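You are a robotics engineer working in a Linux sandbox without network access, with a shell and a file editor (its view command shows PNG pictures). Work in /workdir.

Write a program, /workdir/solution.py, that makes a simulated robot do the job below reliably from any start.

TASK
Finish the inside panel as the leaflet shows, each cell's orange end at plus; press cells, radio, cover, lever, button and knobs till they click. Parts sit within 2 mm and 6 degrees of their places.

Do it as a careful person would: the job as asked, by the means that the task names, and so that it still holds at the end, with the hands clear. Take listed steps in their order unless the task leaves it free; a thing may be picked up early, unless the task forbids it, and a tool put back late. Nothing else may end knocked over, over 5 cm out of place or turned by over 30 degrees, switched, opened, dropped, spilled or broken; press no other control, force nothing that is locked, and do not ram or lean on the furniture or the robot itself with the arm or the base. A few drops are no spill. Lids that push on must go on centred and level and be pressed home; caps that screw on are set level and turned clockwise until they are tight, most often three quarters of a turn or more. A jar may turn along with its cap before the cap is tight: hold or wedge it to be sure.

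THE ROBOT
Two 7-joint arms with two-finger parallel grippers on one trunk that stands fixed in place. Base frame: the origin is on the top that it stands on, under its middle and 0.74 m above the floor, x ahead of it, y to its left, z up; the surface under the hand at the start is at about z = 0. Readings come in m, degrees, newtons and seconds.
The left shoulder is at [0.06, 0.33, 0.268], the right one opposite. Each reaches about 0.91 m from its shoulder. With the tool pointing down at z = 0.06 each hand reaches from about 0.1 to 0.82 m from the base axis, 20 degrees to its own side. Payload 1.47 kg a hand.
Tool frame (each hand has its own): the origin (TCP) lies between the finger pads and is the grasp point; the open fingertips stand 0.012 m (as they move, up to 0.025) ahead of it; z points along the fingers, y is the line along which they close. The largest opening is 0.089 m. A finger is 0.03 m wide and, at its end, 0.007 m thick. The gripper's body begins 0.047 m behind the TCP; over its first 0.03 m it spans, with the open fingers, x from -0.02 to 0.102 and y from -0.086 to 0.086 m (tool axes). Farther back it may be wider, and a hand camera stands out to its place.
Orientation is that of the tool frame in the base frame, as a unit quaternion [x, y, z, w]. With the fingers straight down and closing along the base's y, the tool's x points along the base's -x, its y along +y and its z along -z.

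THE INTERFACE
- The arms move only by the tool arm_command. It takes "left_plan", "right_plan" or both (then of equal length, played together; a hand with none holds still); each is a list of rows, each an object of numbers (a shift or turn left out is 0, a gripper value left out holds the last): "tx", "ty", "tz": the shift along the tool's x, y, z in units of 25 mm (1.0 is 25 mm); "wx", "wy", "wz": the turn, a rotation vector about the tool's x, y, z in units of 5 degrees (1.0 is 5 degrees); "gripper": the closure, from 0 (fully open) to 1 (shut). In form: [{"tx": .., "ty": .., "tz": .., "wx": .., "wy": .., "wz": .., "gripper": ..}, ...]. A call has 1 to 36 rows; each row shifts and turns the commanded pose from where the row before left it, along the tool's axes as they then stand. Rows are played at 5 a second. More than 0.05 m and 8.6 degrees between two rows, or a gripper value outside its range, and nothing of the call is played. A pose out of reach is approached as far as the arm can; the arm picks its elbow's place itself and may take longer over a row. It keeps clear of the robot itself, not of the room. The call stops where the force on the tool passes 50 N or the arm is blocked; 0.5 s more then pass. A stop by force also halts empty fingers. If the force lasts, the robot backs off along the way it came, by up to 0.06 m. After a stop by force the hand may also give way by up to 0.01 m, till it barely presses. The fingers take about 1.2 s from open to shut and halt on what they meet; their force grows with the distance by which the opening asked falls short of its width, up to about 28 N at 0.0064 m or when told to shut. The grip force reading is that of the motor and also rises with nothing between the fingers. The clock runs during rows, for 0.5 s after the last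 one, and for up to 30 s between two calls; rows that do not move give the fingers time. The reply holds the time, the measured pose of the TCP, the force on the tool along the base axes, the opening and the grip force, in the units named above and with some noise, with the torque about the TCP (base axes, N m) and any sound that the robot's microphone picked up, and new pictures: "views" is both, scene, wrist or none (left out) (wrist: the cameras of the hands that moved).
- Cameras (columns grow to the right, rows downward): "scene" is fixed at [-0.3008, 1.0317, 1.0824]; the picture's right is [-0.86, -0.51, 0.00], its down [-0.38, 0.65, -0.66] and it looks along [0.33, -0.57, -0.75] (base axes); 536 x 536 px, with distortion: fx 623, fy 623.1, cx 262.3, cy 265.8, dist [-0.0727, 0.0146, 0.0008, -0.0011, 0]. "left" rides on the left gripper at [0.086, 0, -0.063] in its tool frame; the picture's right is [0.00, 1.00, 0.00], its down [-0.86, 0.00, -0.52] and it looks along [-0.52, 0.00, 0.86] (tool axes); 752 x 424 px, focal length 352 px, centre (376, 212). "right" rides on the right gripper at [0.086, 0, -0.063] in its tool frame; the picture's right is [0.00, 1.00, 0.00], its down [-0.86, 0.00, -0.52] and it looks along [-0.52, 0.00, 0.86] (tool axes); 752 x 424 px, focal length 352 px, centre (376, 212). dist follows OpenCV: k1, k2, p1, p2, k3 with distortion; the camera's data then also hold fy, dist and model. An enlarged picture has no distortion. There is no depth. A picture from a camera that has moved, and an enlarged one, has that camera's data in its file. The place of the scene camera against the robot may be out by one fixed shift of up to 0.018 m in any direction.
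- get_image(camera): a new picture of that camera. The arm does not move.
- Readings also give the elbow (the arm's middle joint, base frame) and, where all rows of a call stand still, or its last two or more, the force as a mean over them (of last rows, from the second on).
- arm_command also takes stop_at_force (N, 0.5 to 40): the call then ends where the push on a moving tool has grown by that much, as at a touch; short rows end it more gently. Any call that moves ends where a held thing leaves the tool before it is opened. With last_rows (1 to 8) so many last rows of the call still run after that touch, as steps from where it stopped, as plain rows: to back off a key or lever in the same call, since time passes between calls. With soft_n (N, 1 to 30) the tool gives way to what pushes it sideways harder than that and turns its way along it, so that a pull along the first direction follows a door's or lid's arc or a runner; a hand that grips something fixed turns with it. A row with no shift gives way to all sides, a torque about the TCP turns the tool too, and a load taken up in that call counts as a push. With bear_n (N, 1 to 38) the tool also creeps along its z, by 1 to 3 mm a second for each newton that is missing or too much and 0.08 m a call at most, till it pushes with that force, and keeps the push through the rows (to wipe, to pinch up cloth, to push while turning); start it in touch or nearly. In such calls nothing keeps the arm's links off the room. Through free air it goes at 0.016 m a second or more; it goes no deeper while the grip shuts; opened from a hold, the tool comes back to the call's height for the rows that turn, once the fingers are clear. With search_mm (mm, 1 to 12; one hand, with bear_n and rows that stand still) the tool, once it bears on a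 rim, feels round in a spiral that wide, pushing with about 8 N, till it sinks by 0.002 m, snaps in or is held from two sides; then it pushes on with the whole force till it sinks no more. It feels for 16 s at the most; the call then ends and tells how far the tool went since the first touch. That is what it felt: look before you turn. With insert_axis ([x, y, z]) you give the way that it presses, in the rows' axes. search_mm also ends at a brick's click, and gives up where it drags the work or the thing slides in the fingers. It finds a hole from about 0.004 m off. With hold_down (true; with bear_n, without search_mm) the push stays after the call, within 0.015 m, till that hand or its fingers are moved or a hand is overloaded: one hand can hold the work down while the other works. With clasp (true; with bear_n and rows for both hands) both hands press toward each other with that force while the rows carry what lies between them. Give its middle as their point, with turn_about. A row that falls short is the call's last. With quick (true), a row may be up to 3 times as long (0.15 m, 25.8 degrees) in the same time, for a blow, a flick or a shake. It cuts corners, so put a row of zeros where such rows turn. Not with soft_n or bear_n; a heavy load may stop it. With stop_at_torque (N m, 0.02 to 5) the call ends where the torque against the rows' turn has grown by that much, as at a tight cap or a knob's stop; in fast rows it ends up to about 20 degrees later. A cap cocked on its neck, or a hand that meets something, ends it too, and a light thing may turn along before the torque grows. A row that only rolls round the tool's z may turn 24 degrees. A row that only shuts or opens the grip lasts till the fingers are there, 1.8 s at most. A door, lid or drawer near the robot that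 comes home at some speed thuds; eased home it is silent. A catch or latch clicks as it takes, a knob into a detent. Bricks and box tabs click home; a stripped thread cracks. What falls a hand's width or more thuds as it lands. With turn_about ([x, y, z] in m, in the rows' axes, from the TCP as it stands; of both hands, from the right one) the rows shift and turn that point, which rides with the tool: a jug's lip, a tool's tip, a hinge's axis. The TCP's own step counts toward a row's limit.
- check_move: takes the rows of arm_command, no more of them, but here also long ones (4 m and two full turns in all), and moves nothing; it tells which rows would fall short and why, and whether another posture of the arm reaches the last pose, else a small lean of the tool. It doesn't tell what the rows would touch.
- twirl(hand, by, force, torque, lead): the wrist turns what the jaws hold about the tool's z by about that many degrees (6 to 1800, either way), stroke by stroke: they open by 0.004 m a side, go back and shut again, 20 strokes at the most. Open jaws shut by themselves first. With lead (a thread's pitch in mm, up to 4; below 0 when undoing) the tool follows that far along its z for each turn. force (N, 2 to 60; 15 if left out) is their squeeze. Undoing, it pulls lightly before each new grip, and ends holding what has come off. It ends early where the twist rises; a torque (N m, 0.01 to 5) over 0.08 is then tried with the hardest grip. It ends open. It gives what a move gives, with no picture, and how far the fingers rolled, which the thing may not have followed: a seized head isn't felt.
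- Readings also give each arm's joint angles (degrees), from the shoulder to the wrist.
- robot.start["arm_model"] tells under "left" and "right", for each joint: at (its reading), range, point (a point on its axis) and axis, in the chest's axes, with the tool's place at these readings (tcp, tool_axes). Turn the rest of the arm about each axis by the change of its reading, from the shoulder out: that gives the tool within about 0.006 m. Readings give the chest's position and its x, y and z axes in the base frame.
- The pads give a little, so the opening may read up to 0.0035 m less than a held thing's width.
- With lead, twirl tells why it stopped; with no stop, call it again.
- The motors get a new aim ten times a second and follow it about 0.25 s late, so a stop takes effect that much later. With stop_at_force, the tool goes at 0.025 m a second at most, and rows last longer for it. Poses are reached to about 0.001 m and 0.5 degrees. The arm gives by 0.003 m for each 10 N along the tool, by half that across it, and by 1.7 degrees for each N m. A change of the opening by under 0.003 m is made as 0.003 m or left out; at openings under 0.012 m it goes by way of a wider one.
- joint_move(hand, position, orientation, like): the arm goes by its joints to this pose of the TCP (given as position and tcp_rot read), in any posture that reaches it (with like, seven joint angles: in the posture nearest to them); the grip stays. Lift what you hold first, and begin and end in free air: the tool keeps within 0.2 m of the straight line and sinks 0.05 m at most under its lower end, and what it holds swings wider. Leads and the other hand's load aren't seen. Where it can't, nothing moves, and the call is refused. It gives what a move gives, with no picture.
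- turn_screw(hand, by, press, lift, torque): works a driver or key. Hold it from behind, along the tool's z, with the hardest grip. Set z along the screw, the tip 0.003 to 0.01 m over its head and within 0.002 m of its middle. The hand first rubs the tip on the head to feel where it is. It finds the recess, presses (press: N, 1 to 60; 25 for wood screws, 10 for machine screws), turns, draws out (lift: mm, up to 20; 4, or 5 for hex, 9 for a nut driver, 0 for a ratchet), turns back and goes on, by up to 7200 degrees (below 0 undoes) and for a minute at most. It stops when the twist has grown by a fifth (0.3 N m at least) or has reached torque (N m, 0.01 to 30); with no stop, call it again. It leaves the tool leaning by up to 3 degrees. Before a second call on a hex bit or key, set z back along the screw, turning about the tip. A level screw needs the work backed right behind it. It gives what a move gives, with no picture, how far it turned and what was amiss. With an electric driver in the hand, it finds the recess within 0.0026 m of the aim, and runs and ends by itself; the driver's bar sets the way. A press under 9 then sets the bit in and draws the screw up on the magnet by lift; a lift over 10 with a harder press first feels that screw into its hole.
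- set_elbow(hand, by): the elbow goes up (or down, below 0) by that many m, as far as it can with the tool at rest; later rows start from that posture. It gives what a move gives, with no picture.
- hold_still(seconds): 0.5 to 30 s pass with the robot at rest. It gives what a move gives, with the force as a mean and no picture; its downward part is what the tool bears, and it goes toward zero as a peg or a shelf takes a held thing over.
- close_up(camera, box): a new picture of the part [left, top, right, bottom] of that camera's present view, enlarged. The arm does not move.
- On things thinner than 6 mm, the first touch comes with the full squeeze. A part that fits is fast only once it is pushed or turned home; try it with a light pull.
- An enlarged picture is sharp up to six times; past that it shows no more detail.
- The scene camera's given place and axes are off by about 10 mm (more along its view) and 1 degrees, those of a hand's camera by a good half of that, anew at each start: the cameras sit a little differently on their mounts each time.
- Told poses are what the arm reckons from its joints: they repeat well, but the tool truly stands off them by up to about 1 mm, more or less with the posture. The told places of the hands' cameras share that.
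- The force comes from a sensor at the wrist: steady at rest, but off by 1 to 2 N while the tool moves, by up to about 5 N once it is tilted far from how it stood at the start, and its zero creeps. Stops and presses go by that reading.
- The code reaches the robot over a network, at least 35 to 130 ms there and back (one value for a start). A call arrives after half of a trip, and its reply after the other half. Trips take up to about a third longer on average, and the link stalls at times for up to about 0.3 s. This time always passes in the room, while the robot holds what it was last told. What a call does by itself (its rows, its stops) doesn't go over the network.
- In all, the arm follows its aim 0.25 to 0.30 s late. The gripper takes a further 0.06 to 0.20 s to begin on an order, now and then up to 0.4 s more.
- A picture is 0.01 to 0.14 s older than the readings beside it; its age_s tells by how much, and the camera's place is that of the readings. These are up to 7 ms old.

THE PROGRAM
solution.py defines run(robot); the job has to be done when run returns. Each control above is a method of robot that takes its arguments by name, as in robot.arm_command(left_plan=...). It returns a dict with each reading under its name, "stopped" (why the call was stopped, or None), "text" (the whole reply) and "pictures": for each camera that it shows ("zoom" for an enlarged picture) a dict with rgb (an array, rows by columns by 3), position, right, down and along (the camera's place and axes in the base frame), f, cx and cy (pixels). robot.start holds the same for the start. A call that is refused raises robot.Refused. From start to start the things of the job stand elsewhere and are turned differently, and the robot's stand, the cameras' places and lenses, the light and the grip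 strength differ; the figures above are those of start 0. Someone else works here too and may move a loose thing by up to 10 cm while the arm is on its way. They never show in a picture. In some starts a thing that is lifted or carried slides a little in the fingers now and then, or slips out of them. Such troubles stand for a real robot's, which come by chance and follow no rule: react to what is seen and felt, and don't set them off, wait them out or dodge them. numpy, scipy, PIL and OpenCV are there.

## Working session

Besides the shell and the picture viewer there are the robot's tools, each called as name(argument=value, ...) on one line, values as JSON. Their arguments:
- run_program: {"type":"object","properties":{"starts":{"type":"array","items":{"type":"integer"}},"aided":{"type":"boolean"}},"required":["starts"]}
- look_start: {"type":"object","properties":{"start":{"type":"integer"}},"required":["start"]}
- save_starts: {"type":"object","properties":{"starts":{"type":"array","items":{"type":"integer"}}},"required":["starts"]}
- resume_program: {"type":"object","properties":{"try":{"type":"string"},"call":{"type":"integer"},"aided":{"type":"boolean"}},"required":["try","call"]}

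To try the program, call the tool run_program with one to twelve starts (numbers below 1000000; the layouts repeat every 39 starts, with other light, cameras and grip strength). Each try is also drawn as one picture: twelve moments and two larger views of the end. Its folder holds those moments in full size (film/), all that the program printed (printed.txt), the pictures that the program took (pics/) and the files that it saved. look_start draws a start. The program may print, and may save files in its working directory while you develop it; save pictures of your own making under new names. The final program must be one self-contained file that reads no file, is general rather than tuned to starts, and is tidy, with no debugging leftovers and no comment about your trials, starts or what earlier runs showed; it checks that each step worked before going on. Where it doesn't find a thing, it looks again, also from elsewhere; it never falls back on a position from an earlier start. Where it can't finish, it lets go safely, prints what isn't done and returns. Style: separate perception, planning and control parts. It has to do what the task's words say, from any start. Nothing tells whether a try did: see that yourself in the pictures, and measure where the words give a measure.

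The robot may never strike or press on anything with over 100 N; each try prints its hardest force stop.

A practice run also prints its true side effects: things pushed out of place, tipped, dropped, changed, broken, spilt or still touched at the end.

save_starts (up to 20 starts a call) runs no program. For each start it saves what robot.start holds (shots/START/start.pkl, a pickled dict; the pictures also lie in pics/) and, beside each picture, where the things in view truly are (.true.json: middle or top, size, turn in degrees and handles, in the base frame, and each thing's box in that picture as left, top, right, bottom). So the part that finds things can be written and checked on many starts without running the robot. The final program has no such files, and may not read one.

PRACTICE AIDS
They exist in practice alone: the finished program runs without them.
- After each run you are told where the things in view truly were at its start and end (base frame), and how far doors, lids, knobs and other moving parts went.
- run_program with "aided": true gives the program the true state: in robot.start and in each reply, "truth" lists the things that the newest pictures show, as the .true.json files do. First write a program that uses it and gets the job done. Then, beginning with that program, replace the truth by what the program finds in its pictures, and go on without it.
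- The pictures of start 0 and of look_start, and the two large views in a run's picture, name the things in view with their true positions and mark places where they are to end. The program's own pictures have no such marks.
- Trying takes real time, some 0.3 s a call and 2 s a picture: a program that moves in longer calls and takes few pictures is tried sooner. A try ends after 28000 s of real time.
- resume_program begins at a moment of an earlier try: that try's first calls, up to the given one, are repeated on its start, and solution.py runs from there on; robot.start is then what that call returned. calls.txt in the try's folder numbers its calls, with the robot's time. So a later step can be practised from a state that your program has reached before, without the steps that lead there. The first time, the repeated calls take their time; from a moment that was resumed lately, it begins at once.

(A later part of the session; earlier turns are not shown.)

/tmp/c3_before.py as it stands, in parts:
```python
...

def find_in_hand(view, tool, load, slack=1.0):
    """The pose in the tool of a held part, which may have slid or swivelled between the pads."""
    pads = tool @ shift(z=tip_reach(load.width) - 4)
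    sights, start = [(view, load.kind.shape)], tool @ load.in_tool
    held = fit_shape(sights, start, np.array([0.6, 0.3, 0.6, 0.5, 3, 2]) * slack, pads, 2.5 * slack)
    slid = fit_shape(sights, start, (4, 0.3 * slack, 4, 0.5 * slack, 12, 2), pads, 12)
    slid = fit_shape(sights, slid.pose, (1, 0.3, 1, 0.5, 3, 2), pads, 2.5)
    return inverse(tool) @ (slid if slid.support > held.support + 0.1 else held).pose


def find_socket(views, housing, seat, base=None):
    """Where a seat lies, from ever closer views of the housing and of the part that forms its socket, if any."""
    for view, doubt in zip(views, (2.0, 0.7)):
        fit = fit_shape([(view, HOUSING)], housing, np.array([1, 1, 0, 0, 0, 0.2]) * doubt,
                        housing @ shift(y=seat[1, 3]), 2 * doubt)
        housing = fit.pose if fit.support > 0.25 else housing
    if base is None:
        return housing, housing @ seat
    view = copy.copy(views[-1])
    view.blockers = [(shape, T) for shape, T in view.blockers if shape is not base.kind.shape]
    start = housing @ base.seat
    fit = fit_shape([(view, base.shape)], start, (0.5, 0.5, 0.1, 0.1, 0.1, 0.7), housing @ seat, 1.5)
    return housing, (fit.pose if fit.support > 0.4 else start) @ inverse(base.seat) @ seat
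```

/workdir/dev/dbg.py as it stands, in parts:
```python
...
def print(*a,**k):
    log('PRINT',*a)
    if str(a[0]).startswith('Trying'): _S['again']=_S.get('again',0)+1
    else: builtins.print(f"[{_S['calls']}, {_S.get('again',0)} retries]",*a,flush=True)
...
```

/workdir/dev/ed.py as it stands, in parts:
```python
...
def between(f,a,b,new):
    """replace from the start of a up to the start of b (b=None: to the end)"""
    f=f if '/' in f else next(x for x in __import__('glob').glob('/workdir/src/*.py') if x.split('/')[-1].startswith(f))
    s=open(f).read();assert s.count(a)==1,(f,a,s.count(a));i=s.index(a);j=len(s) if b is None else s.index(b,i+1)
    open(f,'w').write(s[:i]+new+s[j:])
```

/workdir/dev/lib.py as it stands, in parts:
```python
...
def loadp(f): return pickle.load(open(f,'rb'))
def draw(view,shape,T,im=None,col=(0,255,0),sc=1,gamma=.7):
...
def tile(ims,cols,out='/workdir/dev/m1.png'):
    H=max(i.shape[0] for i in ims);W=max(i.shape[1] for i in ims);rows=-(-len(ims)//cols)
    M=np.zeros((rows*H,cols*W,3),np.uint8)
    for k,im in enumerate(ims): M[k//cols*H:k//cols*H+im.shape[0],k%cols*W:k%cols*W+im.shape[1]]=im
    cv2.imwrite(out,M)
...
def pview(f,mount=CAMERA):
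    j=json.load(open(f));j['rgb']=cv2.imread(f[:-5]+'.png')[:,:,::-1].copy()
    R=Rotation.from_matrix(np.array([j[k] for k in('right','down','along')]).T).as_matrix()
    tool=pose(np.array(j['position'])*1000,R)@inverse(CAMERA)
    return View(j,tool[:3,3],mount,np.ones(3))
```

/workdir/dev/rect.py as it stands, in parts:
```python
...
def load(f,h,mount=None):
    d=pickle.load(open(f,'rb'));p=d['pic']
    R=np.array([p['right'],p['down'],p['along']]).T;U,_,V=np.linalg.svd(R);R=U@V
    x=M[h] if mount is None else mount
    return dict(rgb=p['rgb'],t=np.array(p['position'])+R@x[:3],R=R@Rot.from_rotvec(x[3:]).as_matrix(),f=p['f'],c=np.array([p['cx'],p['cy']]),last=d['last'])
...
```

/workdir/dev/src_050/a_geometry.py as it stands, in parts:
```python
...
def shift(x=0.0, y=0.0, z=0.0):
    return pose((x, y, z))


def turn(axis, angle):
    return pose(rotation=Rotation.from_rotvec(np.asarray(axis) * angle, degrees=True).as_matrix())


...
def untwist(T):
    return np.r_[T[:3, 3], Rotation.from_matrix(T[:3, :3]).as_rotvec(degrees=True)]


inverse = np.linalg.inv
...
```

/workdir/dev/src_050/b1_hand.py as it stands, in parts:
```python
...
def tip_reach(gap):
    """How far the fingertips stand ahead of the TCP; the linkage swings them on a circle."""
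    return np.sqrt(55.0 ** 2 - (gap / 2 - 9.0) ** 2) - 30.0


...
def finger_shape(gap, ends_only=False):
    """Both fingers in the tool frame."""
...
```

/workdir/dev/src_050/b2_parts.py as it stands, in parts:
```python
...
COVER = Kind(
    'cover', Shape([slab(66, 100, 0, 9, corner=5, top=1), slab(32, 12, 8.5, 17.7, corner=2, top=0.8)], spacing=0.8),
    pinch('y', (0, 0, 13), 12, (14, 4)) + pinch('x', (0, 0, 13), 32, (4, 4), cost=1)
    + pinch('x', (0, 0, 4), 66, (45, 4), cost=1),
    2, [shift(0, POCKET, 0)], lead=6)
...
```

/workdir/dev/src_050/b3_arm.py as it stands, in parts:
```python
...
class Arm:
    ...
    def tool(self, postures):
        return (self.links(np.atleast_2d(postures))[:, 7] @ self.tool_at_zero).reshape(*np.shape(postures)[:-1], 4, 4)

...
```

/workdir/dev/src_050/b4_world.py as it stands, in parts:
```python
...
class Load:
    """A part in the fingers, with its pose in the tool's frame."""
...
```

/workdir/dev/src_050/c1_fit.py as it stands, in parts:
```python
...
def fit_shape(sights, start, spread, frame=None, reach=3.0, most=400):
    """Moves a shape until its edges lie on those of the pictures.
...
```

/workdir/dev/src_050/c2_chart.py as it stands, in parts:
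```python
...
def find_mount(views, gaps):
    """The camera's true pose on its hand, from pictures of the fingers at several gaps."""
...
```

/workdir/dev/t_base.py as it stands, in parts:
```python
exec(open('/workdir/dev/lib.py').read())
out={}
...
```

```bash
cd /workdir; python3 - <<'EOF'
import cv2,numpy as np,glob
ims=[]
for n in ('290','295','300','306','307','338'):
    f=glob.glob(f'runs/050_start307/pics/{n}_*.png')[0]
    im=cv2.resize(cv2.imread(f),(564,318));im=(255*(im/255.)**.7).astype(np.uint8);cv2.putText(im,f.split('/')[-1],(3,14),0,.45,(0,255,255),1);ims.append(im)
cv2.imwrite('dev/m1.png',np.vstack([np.hstack(ims[i:i+2]) for i in range(0,6,2)]))
EOF
awk '$1>=275 && $1<=290' runs/050_start307/calls.txt | awk '{printf "%s:%s:%s ",$1,$2,substr($4,1,7)}'; echo; grep -l "no click" runs/*/printed.txt | tr '\n' ' '; grep -h "no click" runs/0[345]*/printed.txt | cut -c1-100
```

```text
275:513.0:arm_com 276:515.4:arm_com 277:518.0:arm_com 278:520.9:arm_com 279:523.0:arm_com 280:524.9:arm_com 281:527.7:arm_com 282:529.6:joint_m 283:529.7:close_u 284:539.3:arm_com 285:542.4:joint_m 286:542.5:check_m 287:542.6:close_u 288:544.4:arm_com 289:547.0:arm_com 290:548.6:arm_com 
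runs/031_start169/printed.txt runs/045_start277/printed.txt runs/050_start307/printed.txt [270, 2 retries] The cell is down on its seat, but no click was heard.
[603, 3 retries] The cell is down on its seat, but no click was heard.
[622, 3 retries] The cell is down on its seat, but no click was heard.
The cover is down on its seat, but no click was heard.
```

View /workdir/dev/m1.png

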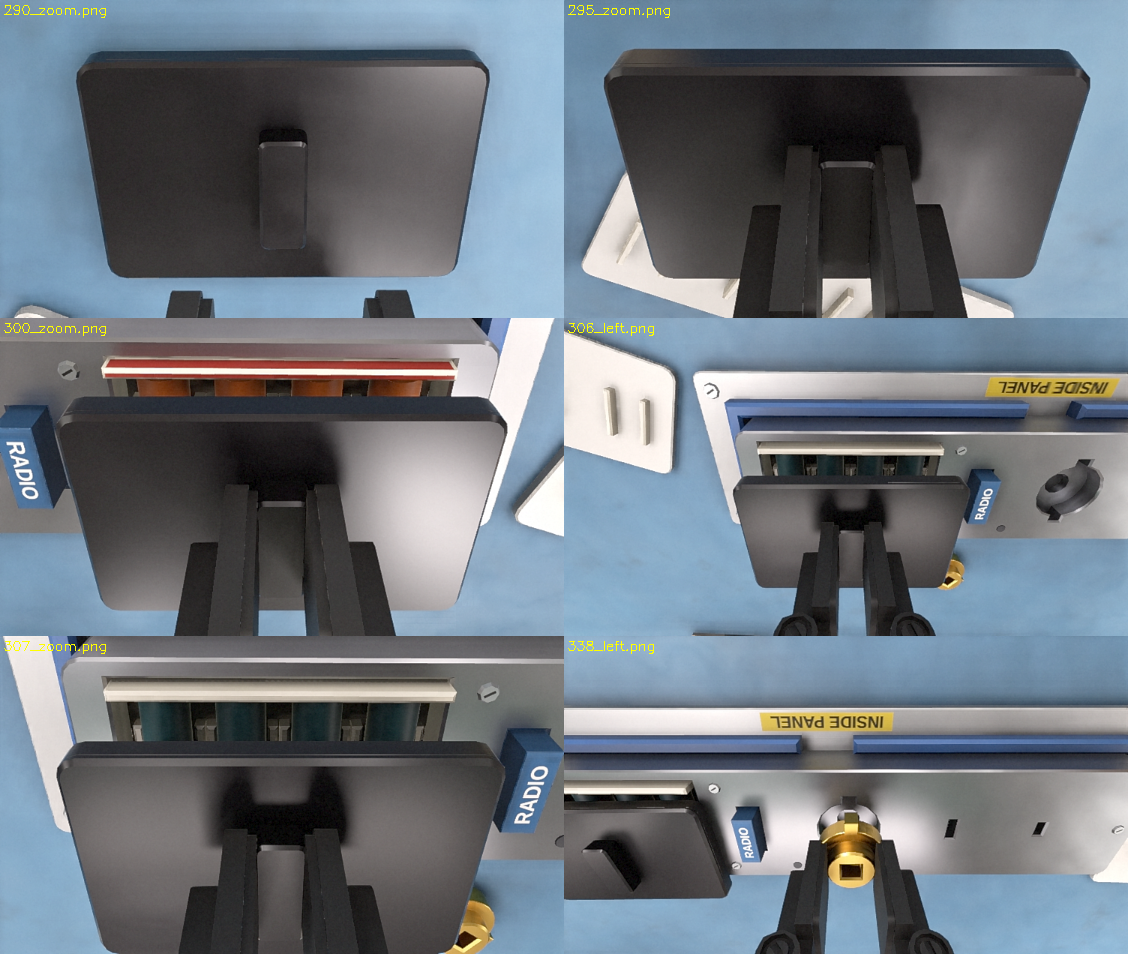

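```bash
cd /workdir; ls runs/050_start307/pics/*.png | sed 's/.*\///' | head -32 | tr '\n' ' '; grep -n "def find_mount" -A16 src/*.py | cut -c1-170; cat runs/050_start307/pics/307_zoom.json | tr -d '\n ' | cut -c1-600
```

```text
000_left.png 000_right.png 000_scene.png 007_left.png 010_left.png 012_left.png 014_left.png 018_left.png 020_left.png 023_left.png 026_right.png 029_right.png 031_right.png 033_right.png 037_right.png 039_right.png 042_right.png 045_zoom.png 048_zoom.png 051_zoom.png 052_right.png 059_zoom.png 066_zoom.png 074_zoom.png 081_zoom.png 089_left.png 090_zoom.png 099_zoom.png 100_left.png 103_zoom.png 108_zoom.png 114_zoom.png src/c2_chart.py:9:def find_mount(views, gaps):
src/c2_chart.py-10-    """The camera's true pose on its hand, from pictures of the fingers at several gaps."""
src/c2_chart.py-11-    sights = [(view.placed(CAMERA), finger_shape(round(gap, 1), True)) for view, gap in zip(views, gaps)]
src/c2_chart.py-12-    fit = max((fit_shape(sights, CAMERA @ shift(0, y, z) @ inverse(CAMERA), (7, 7, 10, 0.7, 0.7, 0.7), CAMERA, 9, 150)
src/c2_chart.py-13-               for y in (-6, 6) for z in (-15, 0, 15)), key=lambda fit: fit.support)
src/c2_chart.py-14-    fit = fit_shape(sights, fit.pose, (2, 2, 2, 0.6, 0.6, 0.6), fit.pose @ CAMERA, 1.5)
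src/c2_chart.py-15-    return inverse(fit.pose) @ CAMERA, fit.support
src/c2_chart.py-16-
src/c2_chart.py-17-
src/c2_chart.py-18-def find_gains(views):
src/c2_chart.py-19-    """The gains that rid a camera of its colour cast, judged by the mat; None if too little of that is seen."""
src/c2_chart.py-20-    places, samples = lattice((100, -350, 0), (450, 350, 0), 10), []
src/c2_chart.py-21-    for view in views:
src/c2_chart.py-22-        pixels = view.project(places)
src/c2_chart.py-23-        samples += list(view.sample(view.rgb, pixels)[view.holds(pixels) & ~view.blocked(places)])
src/c2_chart.py-24-    if len(samples) < len(places) / 2:
src/c2_chart.py-25-        return None
{"position":[0.1901,-0.0605,0.1583],"right":[-0.0133,0.9999,0.0009],"down":[0.8549,0.011,0.5187],"along":[0.5186,0.0076,-0.855],"f":664.2,"cx":360.9,"cy":144.0,"age_s":0.049}
```

```bash
cd /workdir; cat > /tmp/t9.py <<'EOF'
exec(open('/workdir/dev/lib.py').read())
d='runs/050_start307/pics/'
mount,s=find_mount([pview(d+n+'_left.json') for n in('007','010','012','014')],[88.8,62,35,12]);print(s)
def V(n,gap):
    v=pview(d+n+'_zoom.json',mount);v.blockers=[(finger_shape(gap),v.tool)];return v
new=find_in_hand
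src=open('/tmp/c3_before.py').read();exec(src[src.index('def find_in_hand('):src.index('def find_socket(')]);old=find_in_hand
v=V('295',12);K=COVER
start=shift(0,0,tip_reach(12)+9+.8)@turn(X,180)
f=fit_shape([(v,K.shape)],v.tool@start,(3,1,3,1,3,2),reach=6);T0=inverse(v.tool)@f.pose;print('295',untwist(T0@inverse(start)),f.support,f.outline)
pickle.dump((mount,T0),open('/tmp/c307.pkl','wb'))
ims=[];c=shift(z=20)
for fn in (old,new):
    T=T0
    for n in('300','307'):
        v=V(n,12);T=fn(v,v.tool,Load(K,T,12));f=fit_shape([(v,K.shape)],v.tool@T,(.05,)*6,reach=.3)
        print(n,untwist(inverse(c)@T@inverse(T0)@c),round(f.support,2),round(f.outline,2),round(f.weakest,2),(v.tool@T)[:3,3])
        ims.append(cv2.resize(draw(v,K.shape,v.tool@T),None,fx=.8,fy=.8))
tile(ims,2)
EOF
OMP_NUM_THREADS=1 python3 /tmp/t9.py
```

```text
0.6999293105589247
295 [-0.25 -0.05 -0.33  0.04  0.49  0.37] 0.708038217474961 0.9177684753095288
300 [-1.6   0.17  1.4  -0.79  1.37 -0.54] 0.47 0.33 0.37 [269.18 -60.05  56.56]
307 [-3.54 -0.06  3.59  0.    0.05 -0.04] 0.7 0.81 0.58 [280.12 -59.35  57.73]
300 [-1.6   0.17  1.4  -0.79  1.37 -0.54] 0.47 0.33 0.37 [269.18 -60.05  56.56]
307 [-3.54 -0.06  3.59  0.    0.05 -0.04] 0.7 0.81 0.58 [280.12 -59.35  57.73]
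```

View /workdir/dev/m1.png

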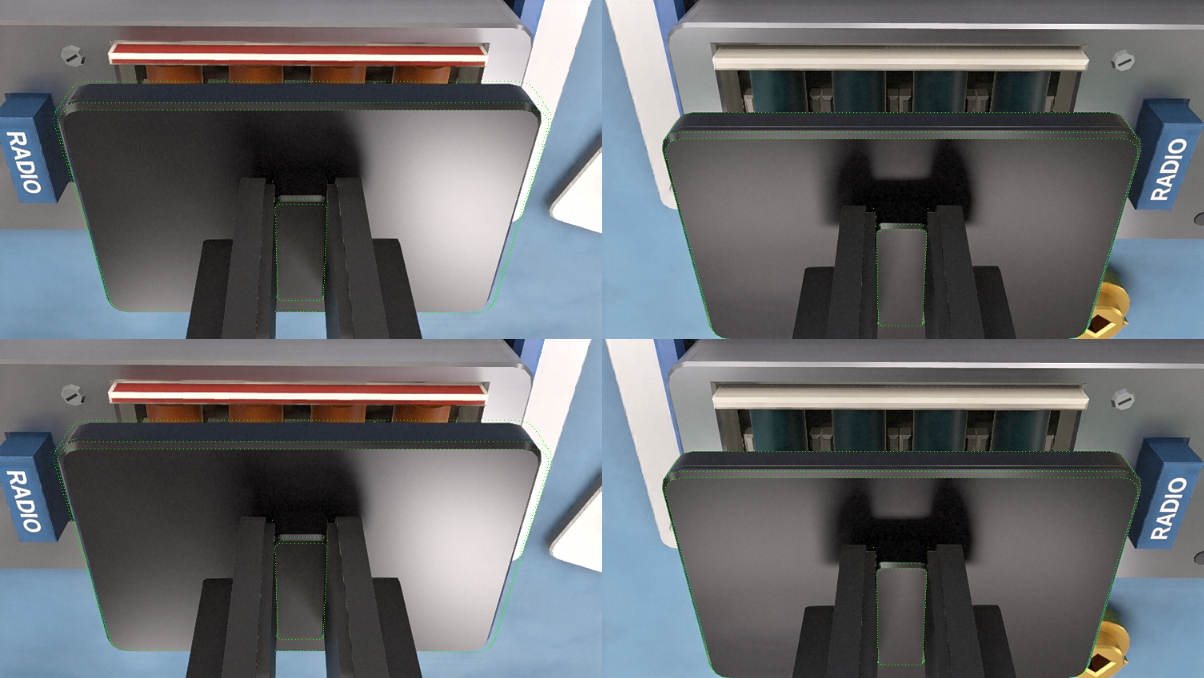

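```bash
cd /workdir; dev/lg.sh 031_start169 245 272 | cut -c1-175 | tail -14; cat > /tmp/e.py <<'EOF'
exec(open('/workdir/dev/ed.py').read())
between('c3','def find_in_hand(','def find_socket(','''def find_in_hand(view, tool, load, slack=1.0):
    """The pose in the tool of a held part, which may have slid or swivelled between the pads."""
    pads, sights = tool @ shift(z=tip_reach(load.width) - 4), [(view, load.kind.shape)]

    def after_slide(x, z):
        start = tool @ shift(x, 0, z) @ load.in_tool
        fit = fit_shape(sights, start, (4, 0.3 * slack, 4, 0.5 * slack, 12, 2), pads, 12)
        return fit_shape(sights, fit.pose, (1, 0.3, 1, 0.5, 3, 2), pads, 2.5)

    held = fit_shape(sights, tool @ load.in_tool, np.array([0.6, 0.3, 0.6, 0.5, 3, 2]) * slack, pads, 2.5 * slack)
    slid = after_slide(0, 0)
    if max(held.support, slid.support) < 0.7 and held.outline < 0.75:
        slid = max([slid] + [after_slide(x, z) for x in (-8, -4, 0, 4, 8) for z in (0, 7)], key=lambda fit: fit.support)
    return inverse(tool) @ (slid if slid.support > held.support + 0.1 else held).pose


''')
EOF
cp src/c3_parts.py /tmp/c3_050.py; python3 /tmp/e.py; cat > /tmp/t10.py <<'EOF'
exec(open('/workdir/dev/lib.py').read())
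d='runs/050_start307/pics/';mount,T0=loadp('/tmp/c307.pkl');K=COVER
def V(n,gap):
    v=pview(d+n+'_zoom.json',mount);v.blockers=[(finger_shape(gap),v.tool)];return v
new=find_in_hand
src=open('/tmp/c3_050.py').read();exec(src[src.index('def find_in_hand('):src.index('def find_socket(')]);old=find_in_hand
c=shift(z=20);n=sys.argv[1];v=V(n,12)
for off in ([(0,0),(.3,.2),(-.3,.3),(.2,-.3),(.5,.5),(-.5,-.4)] if n=='300' else [(6.5,3.5),(7,3),(6,4),(7.5,4),(-12,3)]):
    out=[]
    for fn in (old,new):
        t=time.process_time();T=fn(v,v.tool,Load(K,shift(off[0],0,off[1])@T0,12));f=fit_shape([(v,K.shape)],v.tool@T,(.05,)*6,reach=.3)
        out.append('%s s%.2f o%.2f %.1fs'%(untwist(inverse(c)@T@inverse(T0)@c)[[0,2,4]].round(1),f.support,f.outline,time.process_time()-t))
    print(n,off,' | '.join(out),flush=True)
EOF
export OMP_NUM_THREADS=1; (python3 /tmp/t10.py 300 > /tmp/o1 2>&1 &); python3 /tmp/t10.py 307; sleep 6; cat /tmp/o1
```

```text
[250 506.4] PRINT Trying again: the cell jammed in its socket.
[250 506.4] ADVANCE cell
[250 506.4]   plan_put 0s right cost 4.0 tilt 20 w 13.9 open 18 short 9 grip [ 17.2   0.5  26.  176.7  -2.2 -30.9]
[253 507.5]   in hand cell [-0.  -0.1 -0.2  0.2  0.1  0.5] sup 0.72 0.81
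[253 507.5]   socket housing moved [-0.7  0.2  0.   0.   0.   0. ] sup [0.78, 0.82] base [-0.7  0.1 -0.2  0.  -0.1 -0. ] at [ 268.8 -269.8   29.9]
[255 511.8]     r rows8 stop_at_force=6 p [ 286.2 -269.6   69.4] e [0. 0. 0.] gap 13.9 F [0.1 0.6 0.8] stopped in row 7 (  
[256 528.8]   lowered to 9.6
[258 532.8] ADVANCE cell
[258 532.8]   plan_press 0s left cost 3.5 tilt 0 w 0.0 open 0 short 0.0 grip [   0.    -0.    24.3 -180.     0.     0. ]
[268 555.7]     l rows10 stop_at_force=40 p [ 269.6 -274.7   61.5] e [0. 0. 0.] gap 0.0 F [-0.8  0.9  5. ] stopped in row 10   
[270 559.3] PRINT The cell is down on its seat, but no click was heard.
[270 559.3]   pressed; clicks 0
[270 559.3] ADVANCE cell
[270 559.3]   plan_look 1s left cost 3.7 tilt 5 w 88.8 open 89 short 0.0 grip [478.3  92.1 179.4 172.5 -46.2   7.5]
307 (6.5, 3.5) [ 6.4  3.5 -0.2] s0.47 o0.54 0.9s | [-3.6  3.6  0. ] s0.70 o0.81 3.8s
307 (7, 3) [ 6.4  3.5 -0.2] s0.47 o0.54 0.8s | [-3.6  3.6  0. ] s0.70 o0.81 4.0s
307 (6, 4) [ 6.4  3.5 -0.2] s0.47 o0.54 0.9s | [-3.6  3.6  0. ] s0.70 o0.81 3.8s
307 (7.5, 4) [ 6.4  3.5 -0.2] s0.47 o0.54 0.7s | [-3.6  3.6  0. ] s0.70 o0.81 3.9s
307 (-12, 3) [-3.6  3.6  0. ] s0.70 o0.81 0.8s | [-3.6  3.6  0. ] s0.70 o0.81 4.1s
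300 (0, 0) [-1.6  1.4  1.4] s0.47 o0.33 0.8s | [-3.5  3.6 -0. ] s0.76 o0.85 3.9s
300 (0.3, 0.2) [-1.6  1.4  1.4] s0.47 o0.33 0.9s | [-3.5  3.6 -0. ] s0.76 o0.85 4.3s
300 (-0.3, 0.3) [-3.5  3.6 -0. ] s0.77 o0.85 0.5s | [-3.5  3.6 -0. ] s0.77 o0.85 0.5s
300 (0.2, -0.3) [-1.7  1.3  1. ] s0.46 o0.32 0.9s | [-3.5  3.6 -0. ] s0.76 o0.85 4.2s
300 (0.5, 0.5) [ 1.5  2.3 -1.5] s0.47 o0.43 0.8s | [-3.5  3.6 -0. ] s0.76 o0.85 4.1s
300 (-0.5, -0.4) [-1.7  1.3  0.9] s0.46 o0.32 0.9s | [-3.5  3.6 -0. ] s0.76 o0.85 4.0s
```

```bash
cd /workdir; ls; cat src/e4_fitter.py
```

```text
__pycache__
dev
log.txt
pics
runs
shots
solution.py
src
start0
# ======================================================================================
# Control: taking, passing, inserting and pressing
# ======================================================================================

class Fitter:
    """The work of the hands on one part."""

    def __init__(self, scout):
        self.scout, self.mover, self.rig = scout, scout.mover, scout.rig
        self.planner, self.world = scout.planner, scout.world
        self.earlier_clicks = 0     # those heard before the part in work came to its socket

    def wants_click(self, kind):
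        return kind.clicks and self.rig.clicks == self.earlier_clicks

    def held(self, hand):
        """The pose of the part in this hand."""
        return self.rig.tool(hand) @ self.world.loads[hand].in_tool

    def look_at_load(self, hand):
        load = self.world.loads[hand]
        view = self.scout.look(hand, carry(self.held(hand), load.kind.shape.corners), 8)
        load.in_tool = find_in_hand(view, view.tool, load)

    def close_on(self, stand):
        """Shuts the fingers and tells whether they hold the faces that they were meant to."""
        self.rig.set_gap(stand.hand, 0, pause=1)
        return abs(self.world.gaps[stand.hand] - stand.grip.width + 0.3) < 1.3

    def feel_for_cradle(self, stand):
        """A cell lies deep between two ribs: the half shut fingertips touch down on them."""
        hand = stand.hand
        self.rig.set_gap(hand, stand.grip.width + 3.5)
        self.rig.slide(hand, shift(z=-1.2) @ stand.tool, step=0.7, stop_at_force=3.5)
        self.rig.slide(hand, shift(z=0.4) @ self.rig.tool(hand))

    def take(self, thing, stand):
        """Lifts a loose part."""
        self.mover.take_up(stand)
        self.mover.check(stand, stand.tool, *stand.lift(stand.tool))
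        hand, kind = stand.hand, thing.kind
        seen = confirm(self.scout.look_at_table(hand, thing, 12), thing)
        if seen is not None and norm(carry(seen, kind.shape.corners) - thing.corners).max() > 3.5:
            thing.pose = seen
            raise Setback(f'the {kind.name} lies a little otherwise than it seemed')
        self.world.things.remove(thing)
        if seen is None:
            self.world.lose(kind, thing.pose)
            raise Setback(f'the {kind.name} is not where it was')
        try:
            stand = replace(stand, part=seen)
            target = shift(z=2.0 if kind is CELL else 0.0) @ stand.tool
            self.mover.reach(stand, target @ shift(z=-APPROACH * 0.6))
            self.mover.reach(stand, target, step=4, tolerance=2.2, stop_at_force=6)
            if kind is CELL:
                self.feel_for_cradle(stand)
            if not self.close_on(stand):
                self.planner.refused.append((hand, stand.tool))
                raise Setback(f'the fingers missed the {kind.name}')
        except Setback:
            self.rig.set_gap(hand, stand.opened)
            self.mover.withdraw(hand, APPROACH)
            self.world.lose(kind, seen)
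            raise
        self.world.loads[hand] = Load(kind, inverse(self.rig.tool(hand)) @ seen, self.world.gaps[hand])
        self.rig.slide(hand, *stand.lift(self.rig.tool(hand)), step=10, pause=1)
        self.look_at_load(hand)

    def push(self, thing, stand, move):
        """Slides a loose part along with the side of the shut fingers."""
        hand = stand.hand
        self.mover.take_up(stand)
        self.mover.check(stand, stand.tool, shift(*move) @ stand.tool)
        try:
            self.mover.reach(stand, stand.tool @ shift(z=-APPROACH * 0.6))
            self.mover.reach(stand, stand.tool, step=4, tolerance=2.2, stop_at_force=6)
            self.rig.slide(hand, shift(*move) @ stand.tool, step=4, stop_at_force=8)
            self.rig.slide(hand, shift(*-5 * unit(move)) @ self.rig.aims[hand])
        finally:
            self.world.things.remove(thing)
            self.world.lose(thing.kind, shift(*(self.rig.tool(hand) - stand.tool)[:2, 3]) @ thing.pose)
            self.mover.withdraw(hand, APPROACH, up=0)

    def exchange(self, giver, taker):
        """Passes a part from one hand to the other."""
        load = self.world.loads[giver.hand]
        self.mover.take_up(giver)
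        self.mover.take_up(taker)
        view = self.scout.look(taker.hand, carry(self.held(giver.hand), load.kind.shape.corners), 10)
        tool = self.rig.tool(giver.hand)
        taker = replace(taker, part=tool @ find_in_hand(view, tool, load, slack=2.5))
        try:
            self.mover.reach(taker, taker.tool @ shift(z=-APPROACH * 0.6))
            self.mover.reach(taker, taker.tool, step=4, tolerance=2.2, stop_at_force=4)
            if not self.close_on(taker):
                raise Setback(f'the {taker.hand} hand missed the {load.kind.name}')
        except Setback:
            self.planner.refused.append((taker.hand, taker.tool))
            self.rig.set_gap(taker.hand, taker.opened)
            self.mover.withdraw(taker.hand, APPROACH, up=0)
            raise
        self.world.loads[giver.hand] = None
        self.world.loads[taker.hand] = Load(load.kind, inverse(self.rig.tool(taker.hand)) @ taker.part,
                                            self.world.gaps[taker.hand])
        try:
            self.rig.set_gap(giver.hand, giver.opened, pause=1)
        finally:
            self.mover.withdraw(giver.hand, APPROACH, up=0)
        self.look_at_load(taker.hand)

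    def let_go(self, stand):
        self.world.loads[stand.hand] = None
        self.rig.set_gap(stand.hand, stand.opened, pause=1)
        self.mover.withdraw(stand.hand)

    def set_down(self, hand):
        """Lays the load on the mat, to be taken anew."""
        stand, kind = self.planner.plan_set_down(hand), self.world.loads[hand].kind
        self.mover.take_up(stand)
        self.rig.slide(hand, shift(z=stand.short - 1) @ stand.tool, step=2, stop_at_force=3)
        self.world.mark(kind, self.held(hand))
        self.let_go(stand)

    def aim(self, stand):
        """Looks at the part and at its socket from just above; the stand comes back with the exact seat."""
        hand, load, world = stand.hand, self.world.loads[stand.hand], self.world
        kind, seat = load.kind, inverse(world.housing.pose) @ stand.part
        self.mover.reach(stand, shift(z=kind.lead + 16) @ stand.tool)
        around = np.r_[carry(self.held(hand), kind.shape.corners), carry(stand.part, kind.shape.corners),
                       carry(world.housing.pose, block((-35, 35), (seat[1, 3],), (0,)))]
        views = [self.scout.look(hand), self.scout.look(hand, around, 6)]
        before, load.in_tool = load.in_tool, find_in_hand(views[1], views[1].tool, load)
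        if not np.less(apart(before, load.in_tool), (2.5, 5)).all():
            raise Setback(f'the {kind.name} has moved in the fingers')
        for view in views:
            view.blockers += [(kind.shape, view.tool @ load.in_tool), (POCKET_WALLS, world.housing.pose @ SUNKEN)]
        housing, part = find_socket(views, world.housing.pose, seat, next(iter(world.home(kind.base)), None))
        world.place_housing(housing)
        return replace(stand, part=part, grip=Grip(inverse(load.in_tool), load.width))

    def lower(self, stand):
        """Brings the part into its socket as far as the fingers may; returns its height over the seat."""
        hand, kind = stand.hand, self.world.loads[stand.hand].kind
        self.earlier_clicks = self.rig.clicks

        def height():
            return (self.held(hand) - stand.part)[2, 3]

        def sink(force, beyond, step):
            self.rig.slide(hand, shift(z=stand.short - beyond) @ stand.tool, step=step, stop_at_force=force)

        self.mover.reach(stand, shift(z=kind.lead + 3) @ stand.tool, step=8, tolerance=2)
        sink(6, 0 if stand.short else 3, 1.5)
        if height() > max(stand.short + 1, 0.6 * kind.lead):
            down = (self.rig.tool(hand)[:3, :3].T @ -Z).tolist()
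            self.rig.play(hand, [np.zeros(6)] * 4, bear_n=6, search_mm=3.5, insert_axis=down)
            aside = (self.held(hand) - stand.part)[:2, 3]
            if height() > kind.lead - 2.5 or norm(aside) > 4.5:
                raise Setback(f'the {kind.name} did not find its socket')
            stand = replace(stand, part=shift(*aside) @ stand.part)
        if height() > stand.short + 1 or (self.wants_click(kind) and not stand.short):
            sink(18, 1 if stand.short else 7, 1.5)
        if height() > max(stand.short + 2, 0.6 * kind.lead):
            raise Setback(f'the {kind.name} jammed in its socket')
        if height() < stand.short - 4 and self.wants_click(kind):
            # This deep, the fingers have no room to open and leave.
            self.rig.slide(hand, shift(z=stand.short - height()) @ self.rig.tool(hand), step=2)
        return height()

    def insert(self, stand):
        """Puts the load into its socket and lets it go there."""
        hand, kind = stand.hand, self.world.loads[stand.hand].kind
        self.mover.take_up(stand)
        try:
            stand = self.aim(stand)
            height = self.lower(stand)
        except Setback:
            self.rig.slide(hand, shift(z=kind.lead + HOVER) @ stand.tool, step=6)
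            raise
        self.world.things.append(Thing(kind.shape, stand.part, kind, seat=inverse(self.world.housing.pose) @ stand.part,
                                       proud=height > 1.2 or self.wants_click(kind)))
        self.let_go(stand)

    def adopt(self, thing, seat):
        """A part that has fallen squarely into a seat only has to be pressed."""
        thing.seat, thing.pose, thing.proud = seat, self.world.housing.pose @ seat, True
        self.earlier_clicks = self.rig.clicks

    def press(self, thing):
        """Presses a part home with the shut fingertips, ever harder until it clicks."""
        kind, stand = thing.kind, self.planner.plan_press(thing)
        self.mover.take_up(stand)
        self.mover.reach(stand, shift(z=kind.loose[-1] + 8) @ stand.tool)
        for force, step in ((14, 2), (28, 2), (40, 2), (40, 4)) if kind.clicks else ((8, 2), (22, 2)):
            self.rig.slide(stand.hand, shift(z=-3 - 0.4 * force) @ stand.tool, step=step, stop_at_force=force)
            height = (self.rig.tool(stand.hand) - stand.tool)[2, 3]
            if height < 1.5 and not self.wants_click(kind):
                break
        self.mover.withdraw(stand.hand)
        thing.proud = False
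        if height > 2.2 or (height < -2.2 and self.rig.clicks == self.earlier_clicks):
            if kind is CELL:
                self.check_carrier(stand.hand)
            self.world.things.remove(thing)
            self.world.lose(kind, thing.pose)
            raise Setback(f'the {kind.name} is not home')
        if self.wants_click(kind):
            print(f'The {kind.name} is down on its seat, but no click was heard.')

    def check_carrier(self, hand):
        """Nothing holds the carrier in its pocket: the work on a cell may have drawn it out."""
        carrier, = self.world.home(CARRIER)
        if confirm(self.scout.look_at_table(hand, carrier, 8), carrier) is None:
            self.world.unseat(carrier)
            raise Setback('the carrier has left its pocket')
```

```bash
cd /workdir; cat src/b4_world.py; cat src/f_job.py; diff -r src dev/src_050
```

```text
# ======================================================================================
# Models: what is known of the table
# ======================================================================================

@dataclass(eq=False)
class Thing:
    shape: Shape
    pose: np.ndarray
    kind: Kind = None
    seat: np.ndarray = None     # its pose in the housing, once it is home
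    leaning: bool = False
    proud: bool = False         # in its socket, but still to be pressed

    @property
    def middle(self):
        return carry(self.pose, self.shape.middle)

    @property
    def solids(self):
        """What it takes up; the housing's pocket is free."""
        return (POCKET_WALLS if self.shape is HOUSING else self.shape).solids

    @property
    def corners(self):
        return carry(self.pose, self.shape.corners)


class Patch(Thing):
    """Something on the table that isn't yet known: its size, and the share of it that has each hue."""

    def __init__(self, T, size, hues):
        super().__init__(Shape([slab(*size, 0, 32)], spacing=10), T)
        self.size, self.hues = np.sort(size), hues
        self.suspect = None     # the kind of part that it is thought to be
        self.stray = False      # whether that part has fallen or been moved, so that it may lie anyhow
        self.looks = []         # the directions from which it has been looked at
        self.toward = np.zeros(2)       # the line along which to look next
        self.views = []

    @classmethod
    def of(cls, kind, T, level=0.0):
        """The patch that a part at this pose would make."""
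        place, size, angle = cv2.minAreaRect(carry(T, kind.shape.corners)[:, :2].astype(np.float32))
        patch = cls(shift(*place, level) @ turn(Z, angle), np.maximum(size, 25), {})
        patch.suspect = kind
        return patch

    def play(self, kind):
        """How far from its middle that of a part of this kind may lie."""
        return 10 + abs(kind.shape.radius - norm(self.size) / 2)

    def misfit(self, kind):
        """How unlikely it is to be a part of this kind; below 0 where it is thought to be one."""
        size = np.sort(kind.shape.high - kind.shape.low)[1:]
        unlike = 1.5 if not self.hues else norm(np.log((self.size + 4) / (size + 4))) * 3 + sum(
            abs(min(share * 4, 1) - (hue == kind.hue)) for hue, share in self.hues.items())
        return unlike if not self.suspect else min(unlike, 4) / 4 - 1.1 if kind is self.suspect else 9.0


@dataclass(eq=False)
class Load:
    """A part in the fingers, with its pose in the tool's frame."""
    kind: Kind
    in_tool: np.ndarray
    width: float
    sound: bool = True          # whether it is still held by the faces by which it was taken


class World:
    def __init__(self, start):
        chest = pose(np.array(start['chest position']) * 1000, np.array(start['chest axes']).T)
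        self.arms = {hand: Arm(start['arm_model'][hand], chest) for hand in ('left', 'right')}
        self.things = [Thing(MAST, np.eye(4))] + [Thing(ARM_FOOT, shift(*arm.foot)) for arm in self.arms.values()]
        self.table = None
        self.riders = []        # the cells that sit in the carrier while it is out of its pocket
        self.postures, self.gaps, self.loads = {}, {}, {hand: None for hand in self.arms}

    def besides(self, *things):
        return [thing for thing in self.things if thing not in things]

    def with_shape(self, shape):
        return next((thing for thing in self.things if thing.shape is shape), None)

    @property
    def housing(self):
        return self.with_shape(HOUSING)

    @property
    def patches(self):
        return [thing for thing in self.things if isinstance(thing, Patch)]

    @property
    def furniture(self):
        return [thing for thing in self.besides(*self.patches) if not thing.kind]

    @property
    def bounds(self):
        """The room behind the robot and past the table, which is not charted and so not entered."""
        far = 660 if self.table is None else max(660, self.table[:, 0].max())
        return [Thing(BEHIND, np.eye(4)), Thing(BEYOND, shift(far))]

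    def stands_in(self, hand, posture, slack):
        return np.abs(self.postures[hand] - posture).max() < slack

    def loose(self, *kinds):
        return [thing for thing in self.things if thing.kind in kinds and thing.seat is None]

    def home(self, *kinds):
        return [thing for thing in self.things if thing.kind in kinds and thing.seat is not None]

    def unfinished(self, kind):
        """How many seats of the kind are not yet properly filled."""
        return len(kind.seats) - sum(not thing.proud for thing in self.home(kind))

    def due(self):
        """The kind of part that the leaflet asks for next, if any."""
        return next(filter(self.unfinished, STEPS), None)

    def free_seats(self, kind):
        return [seat for seat in kind.seats if all(apart(seat, thing.seat)[0] > 8 for thing in self.home(kind))]

    def by_a_foot(self, thing):
        return any(norm(thing.middle - arm.foot) < 150 for arm in self.arms.values())

    def in_the_lane(self, thing):
        """Whether it lies between the foot of an arm and the housing."""
        return self.by_a_foot(thing) and HOUSING.distance(carry(inverse(self.housing.pose), thing.middle)) < 110

    def just_before(self, kind):
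        """The table as it will be when this kind of part is due."""
        later, earlier = copy.copy(self), STEPS[:STEPS.index(kind)]
        later.things = self.besides(*self.loose(*earlier)) + [
            Thing(other.shape, self.housing.pose @ seat, other, seat)
            for other in earlier for seat in self.free_seats(other)]
        return later

    def level_at(self, places):
        """Height at each place (x, y) of the broad surface there, on which a part can lie."""
        plates = [thing for thing in self.things if thing.shape in (*BOARDS, FIXTURE)] + self.home(CARRIER, COVER)
        solids = [(thing.solids[0], thing) for thing in plates]
        solids += [(solid, thing) for thing in self.things if thing.shape is HOUSING for solid in thing.solids]
        return np.max([solid.roof(thing.pose, places) for solid, thing in solids], axis=0, initial=0)

    def ground_under(self, points, slack=1.5):
        """Heights of the known things under each point, and at four places just beside it: (5, n)."""
        places = points[:, :2] + np.r_[[(0, 0)], circle(2 * slack, 4)][:, None]
        near = [thing for thing in self.besides(*self.patches) if thing.shape not in (MAST, ARM_FOOT, EASEL)
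                and norm(points - thing.middle).min() < thing.shape.radius + 40]
        return np.max([np.zeros(places.shape[:2])] + [solid.roof(thing.pose, places) for thing in near
                                                      for solid in thing.solids], axis=0)

    def mark(self, kind, T):
        """Notes a place where a part has to be looked at again."""
        self.things.append(Patch.of(kind, T, self.level_at(carry(T, [kind.shape.middle])[:, :2]).item()))
        return self.things[-1]

    def lose(self, kind, T):
        """Notes where a part was last known to be."""
        self.mark(kind, T).stray = True

    def unseat(self, carrier):
        self.riders = self.home(CELL)
        self.things = self.besides(carrier, *self.riders)
        self.lose(CARRIER, carrier.pose)

    def reseat(self, carrier):
        """A carrier with cells in it goes home as they are pressed."""
        for cell in self.riders:
            cell.pose, cell.proud = self.housing.pose @ cell.seat, True
        self.things, self.riders, carrier.proud = self.things + self.riders, [], False

    def strays(self, kind):
        return [patch for patch in self.patches if patch.stray and patch.suspect is kind]

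    def inside_table(self, places):
        """How far each place lies from the table's edge."""
        return np.array([cv2.pointPolygonTest(self.table.astype(np.float32), place[:2].tolist(), True)
                         for place in places])

    def place_housing(self, T):
        """Moves the housing with all that is fixed to it."""
        for thing in [self.housing, self.with_shape(FIXTURE)] + self.home(*STEPS):
            thing.pose = T if thing.seat is None else T @ thing.seat
# ======================================================================================
# The job
# ======================================================================================

class Job:
    MOVES = 30                  # the most that are spent on one part
    CRAMPED = 30.0              # from this cost on, a part is pushed into the open before it is taken

    def __init__(self, robot):
        self.world = World(robot.start)
        self.rig, self.planner = Rig(robot, self.world), Planner(self.world)
        self.mover = Mover(self.rig, self.planner)
        self.scout = Scout(self.mover)
        self.fitter = Fitter(self.scout)
        self.adopted = False    # whether the part in work was last pressed where it had fallen
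        self.pushes, self.fresh_starts, self.rescues = 0, 4, 6

    def holder(self):
        return next((hand for hand, load in self.world.loads.items() if load), None)

    def get_bearings(self):
        for hand in OTHER:
            tool = self.rig.tool(hand)
            self.rig.slide(hand, shift(z=max(0, 330 - tool[2, 3])) @ tool, step=40)
        for _ in range(3):
            self.scout.survey()
            if self.world.housing and self.world.with_shape(EASEL):
                return
        if not self.world.housing:
            raise GiveUp('the housing is nowhere to be seen')

    def fetch(self, kind, place):
        thing = self.scout.find(kind)
        seat = seat_under(kind, thing.pose, self.world)
        stand = self.planner.plan_take(thing, place) if seat is None or self.adopted else None
        self.adopted = not stand and seat is not None
        cramped = not stand or (stand.cost > self.CRAMPED and not thing.leaning)
        if cramped and seat is None and self.pushes < 3 and (way_out := self.planner.plan_push(thing)):
            self.pushes += 1
            self.fitter.push(thing, *way_out)
        elif stand:
            self.fitter.take(thing, stand)
        elif self.adopted:
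            self.fitter.adopt(thing, seat)
        elif self.fresh_starts:
            self.fresh_starts, self.planner.refused = self.fresh_starts - 1, []
            self.scout.survey()
        else:
            raise GiveUp(f'no way was found to take the {kind.name}')

    def rescue(self):
        """A part that the tall ones would shut in, and the stand in which to take it while there is room; or None."""
        self.scout.look_into(self.world.in_the_lane)
        for thing in filter(self.world.in_the_lane, self.world.loose(*STEPS)):
            if self.rescues and (stand := self.planner.plan_rescue(thing)):
                self.rescues -= 1
                return thing, stand
        return None

    def advance(self, kind):
        """The next move that brings a part nearer to its seat."""
        if self.world.riders and self.world.home(CARRIER):
            return self.world.reseat(*self.world.home(CARRIER))
        if proud := [thing for thing in self.world.home(kind) if thing.proud]:
            return self.fitter.press(proud[0])
        hand, place = self.holder(), self.world.housing.pose @ self.world.free_seats(kind)[0]
        if not hand:
            rescue = self.rescue() if kind is SPINDLE else None
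            return self.fitter.take(*rescue) if rescue else self.fetch(kind, place)
        self.scout.expect(kind)
        if self.world.loads[hand].kind is kind and self.world.loads[hand].sound:
            if stand := self.planner.plan_put(hand, place):
                return self.fitter.insert(stand)
            if stands := self.planner.plan_exchange(hand, place):
                return self.fitter.exchange(*stands)
        return self.fitter.set_down(hand)

    def install(self, kind):
        """Fills one more seat of the kind, unless an earlier step comes undone meanwhile."""
        before = self.world.unfinished(kind)
        self.planner.refused, self.adopted, self.pushes = [], False, 0
        self.scout.expect(kind)
        for _ in range(self.MOVES):
            try:
                self.advance(kind)
            except Setback as setback:
                print(f'Trying again: {setback}.')
            if self.world.unfinished(kind) < before or self.world.due() is not kind:
                return
        raise GiveUp(f'the {kind.name} could not be fitted')

    def assemble(self):
        for _ in range(2 * sum(len(kind.seats) for kind in STEPS)):
            if not self.world.due():
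                return
            self.install(self.world.due())
        raise GiveUp('the parts did not stay in their seats')

    def finish(self):
        """Leaves the hands empty and clear."""
        for step in (lambda: self.holder() and self.fitter.set_down(self.holder()), self.mover.park) * 2:
            with contextlib.suppress(Setback):
                step()


def run(robot):
    job = Job(robot)
    try:
        job.get_bearings()
        job.assemble()
        print('All parts are fitted.')
    except Exception as reason:
        missing = [kind.name for kind in STEPS if job.world.unfinished(kind)]
        print(f'Stopped, as {reason}. Not fitted: {", ".join(missing)}.')
    finally:
        job.finish()
diff -r src/c3_parts.py dev/src_050/c3_parts.py
295c295
<     """The pose in the tool of a held part, which may have slid or swivelled between the pads."""
---
>     """The pose in the tool of a held part, which may have slid or swivelled between the pads, downward most likely."""
298,299c298,299
<     def after_slide(x, z):
<         start = tool @ shift(x, 0, z) @ load.in_tool
---
>     def after_slide(way):
>         start = tool @ shift(*way * tool[2, :3] * (-1, 0, -1)) @ load.in_tool
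304,306c304
<     slid = after_slide(0, 0)
<     if max(held.support, slid.support) < 0.7 and held.outline < 0.75:
<         slid = max([slid] + [after_slide(x, z) for x in (-8, -4, 0, 4, 8) for z in (0, 7)], key=lambda fit: fit.support)
---
>     slid = max(map(after_slide, (0, 7) if held.support < 0.7 else (0,)), key=lambda fit: fit.support)
```

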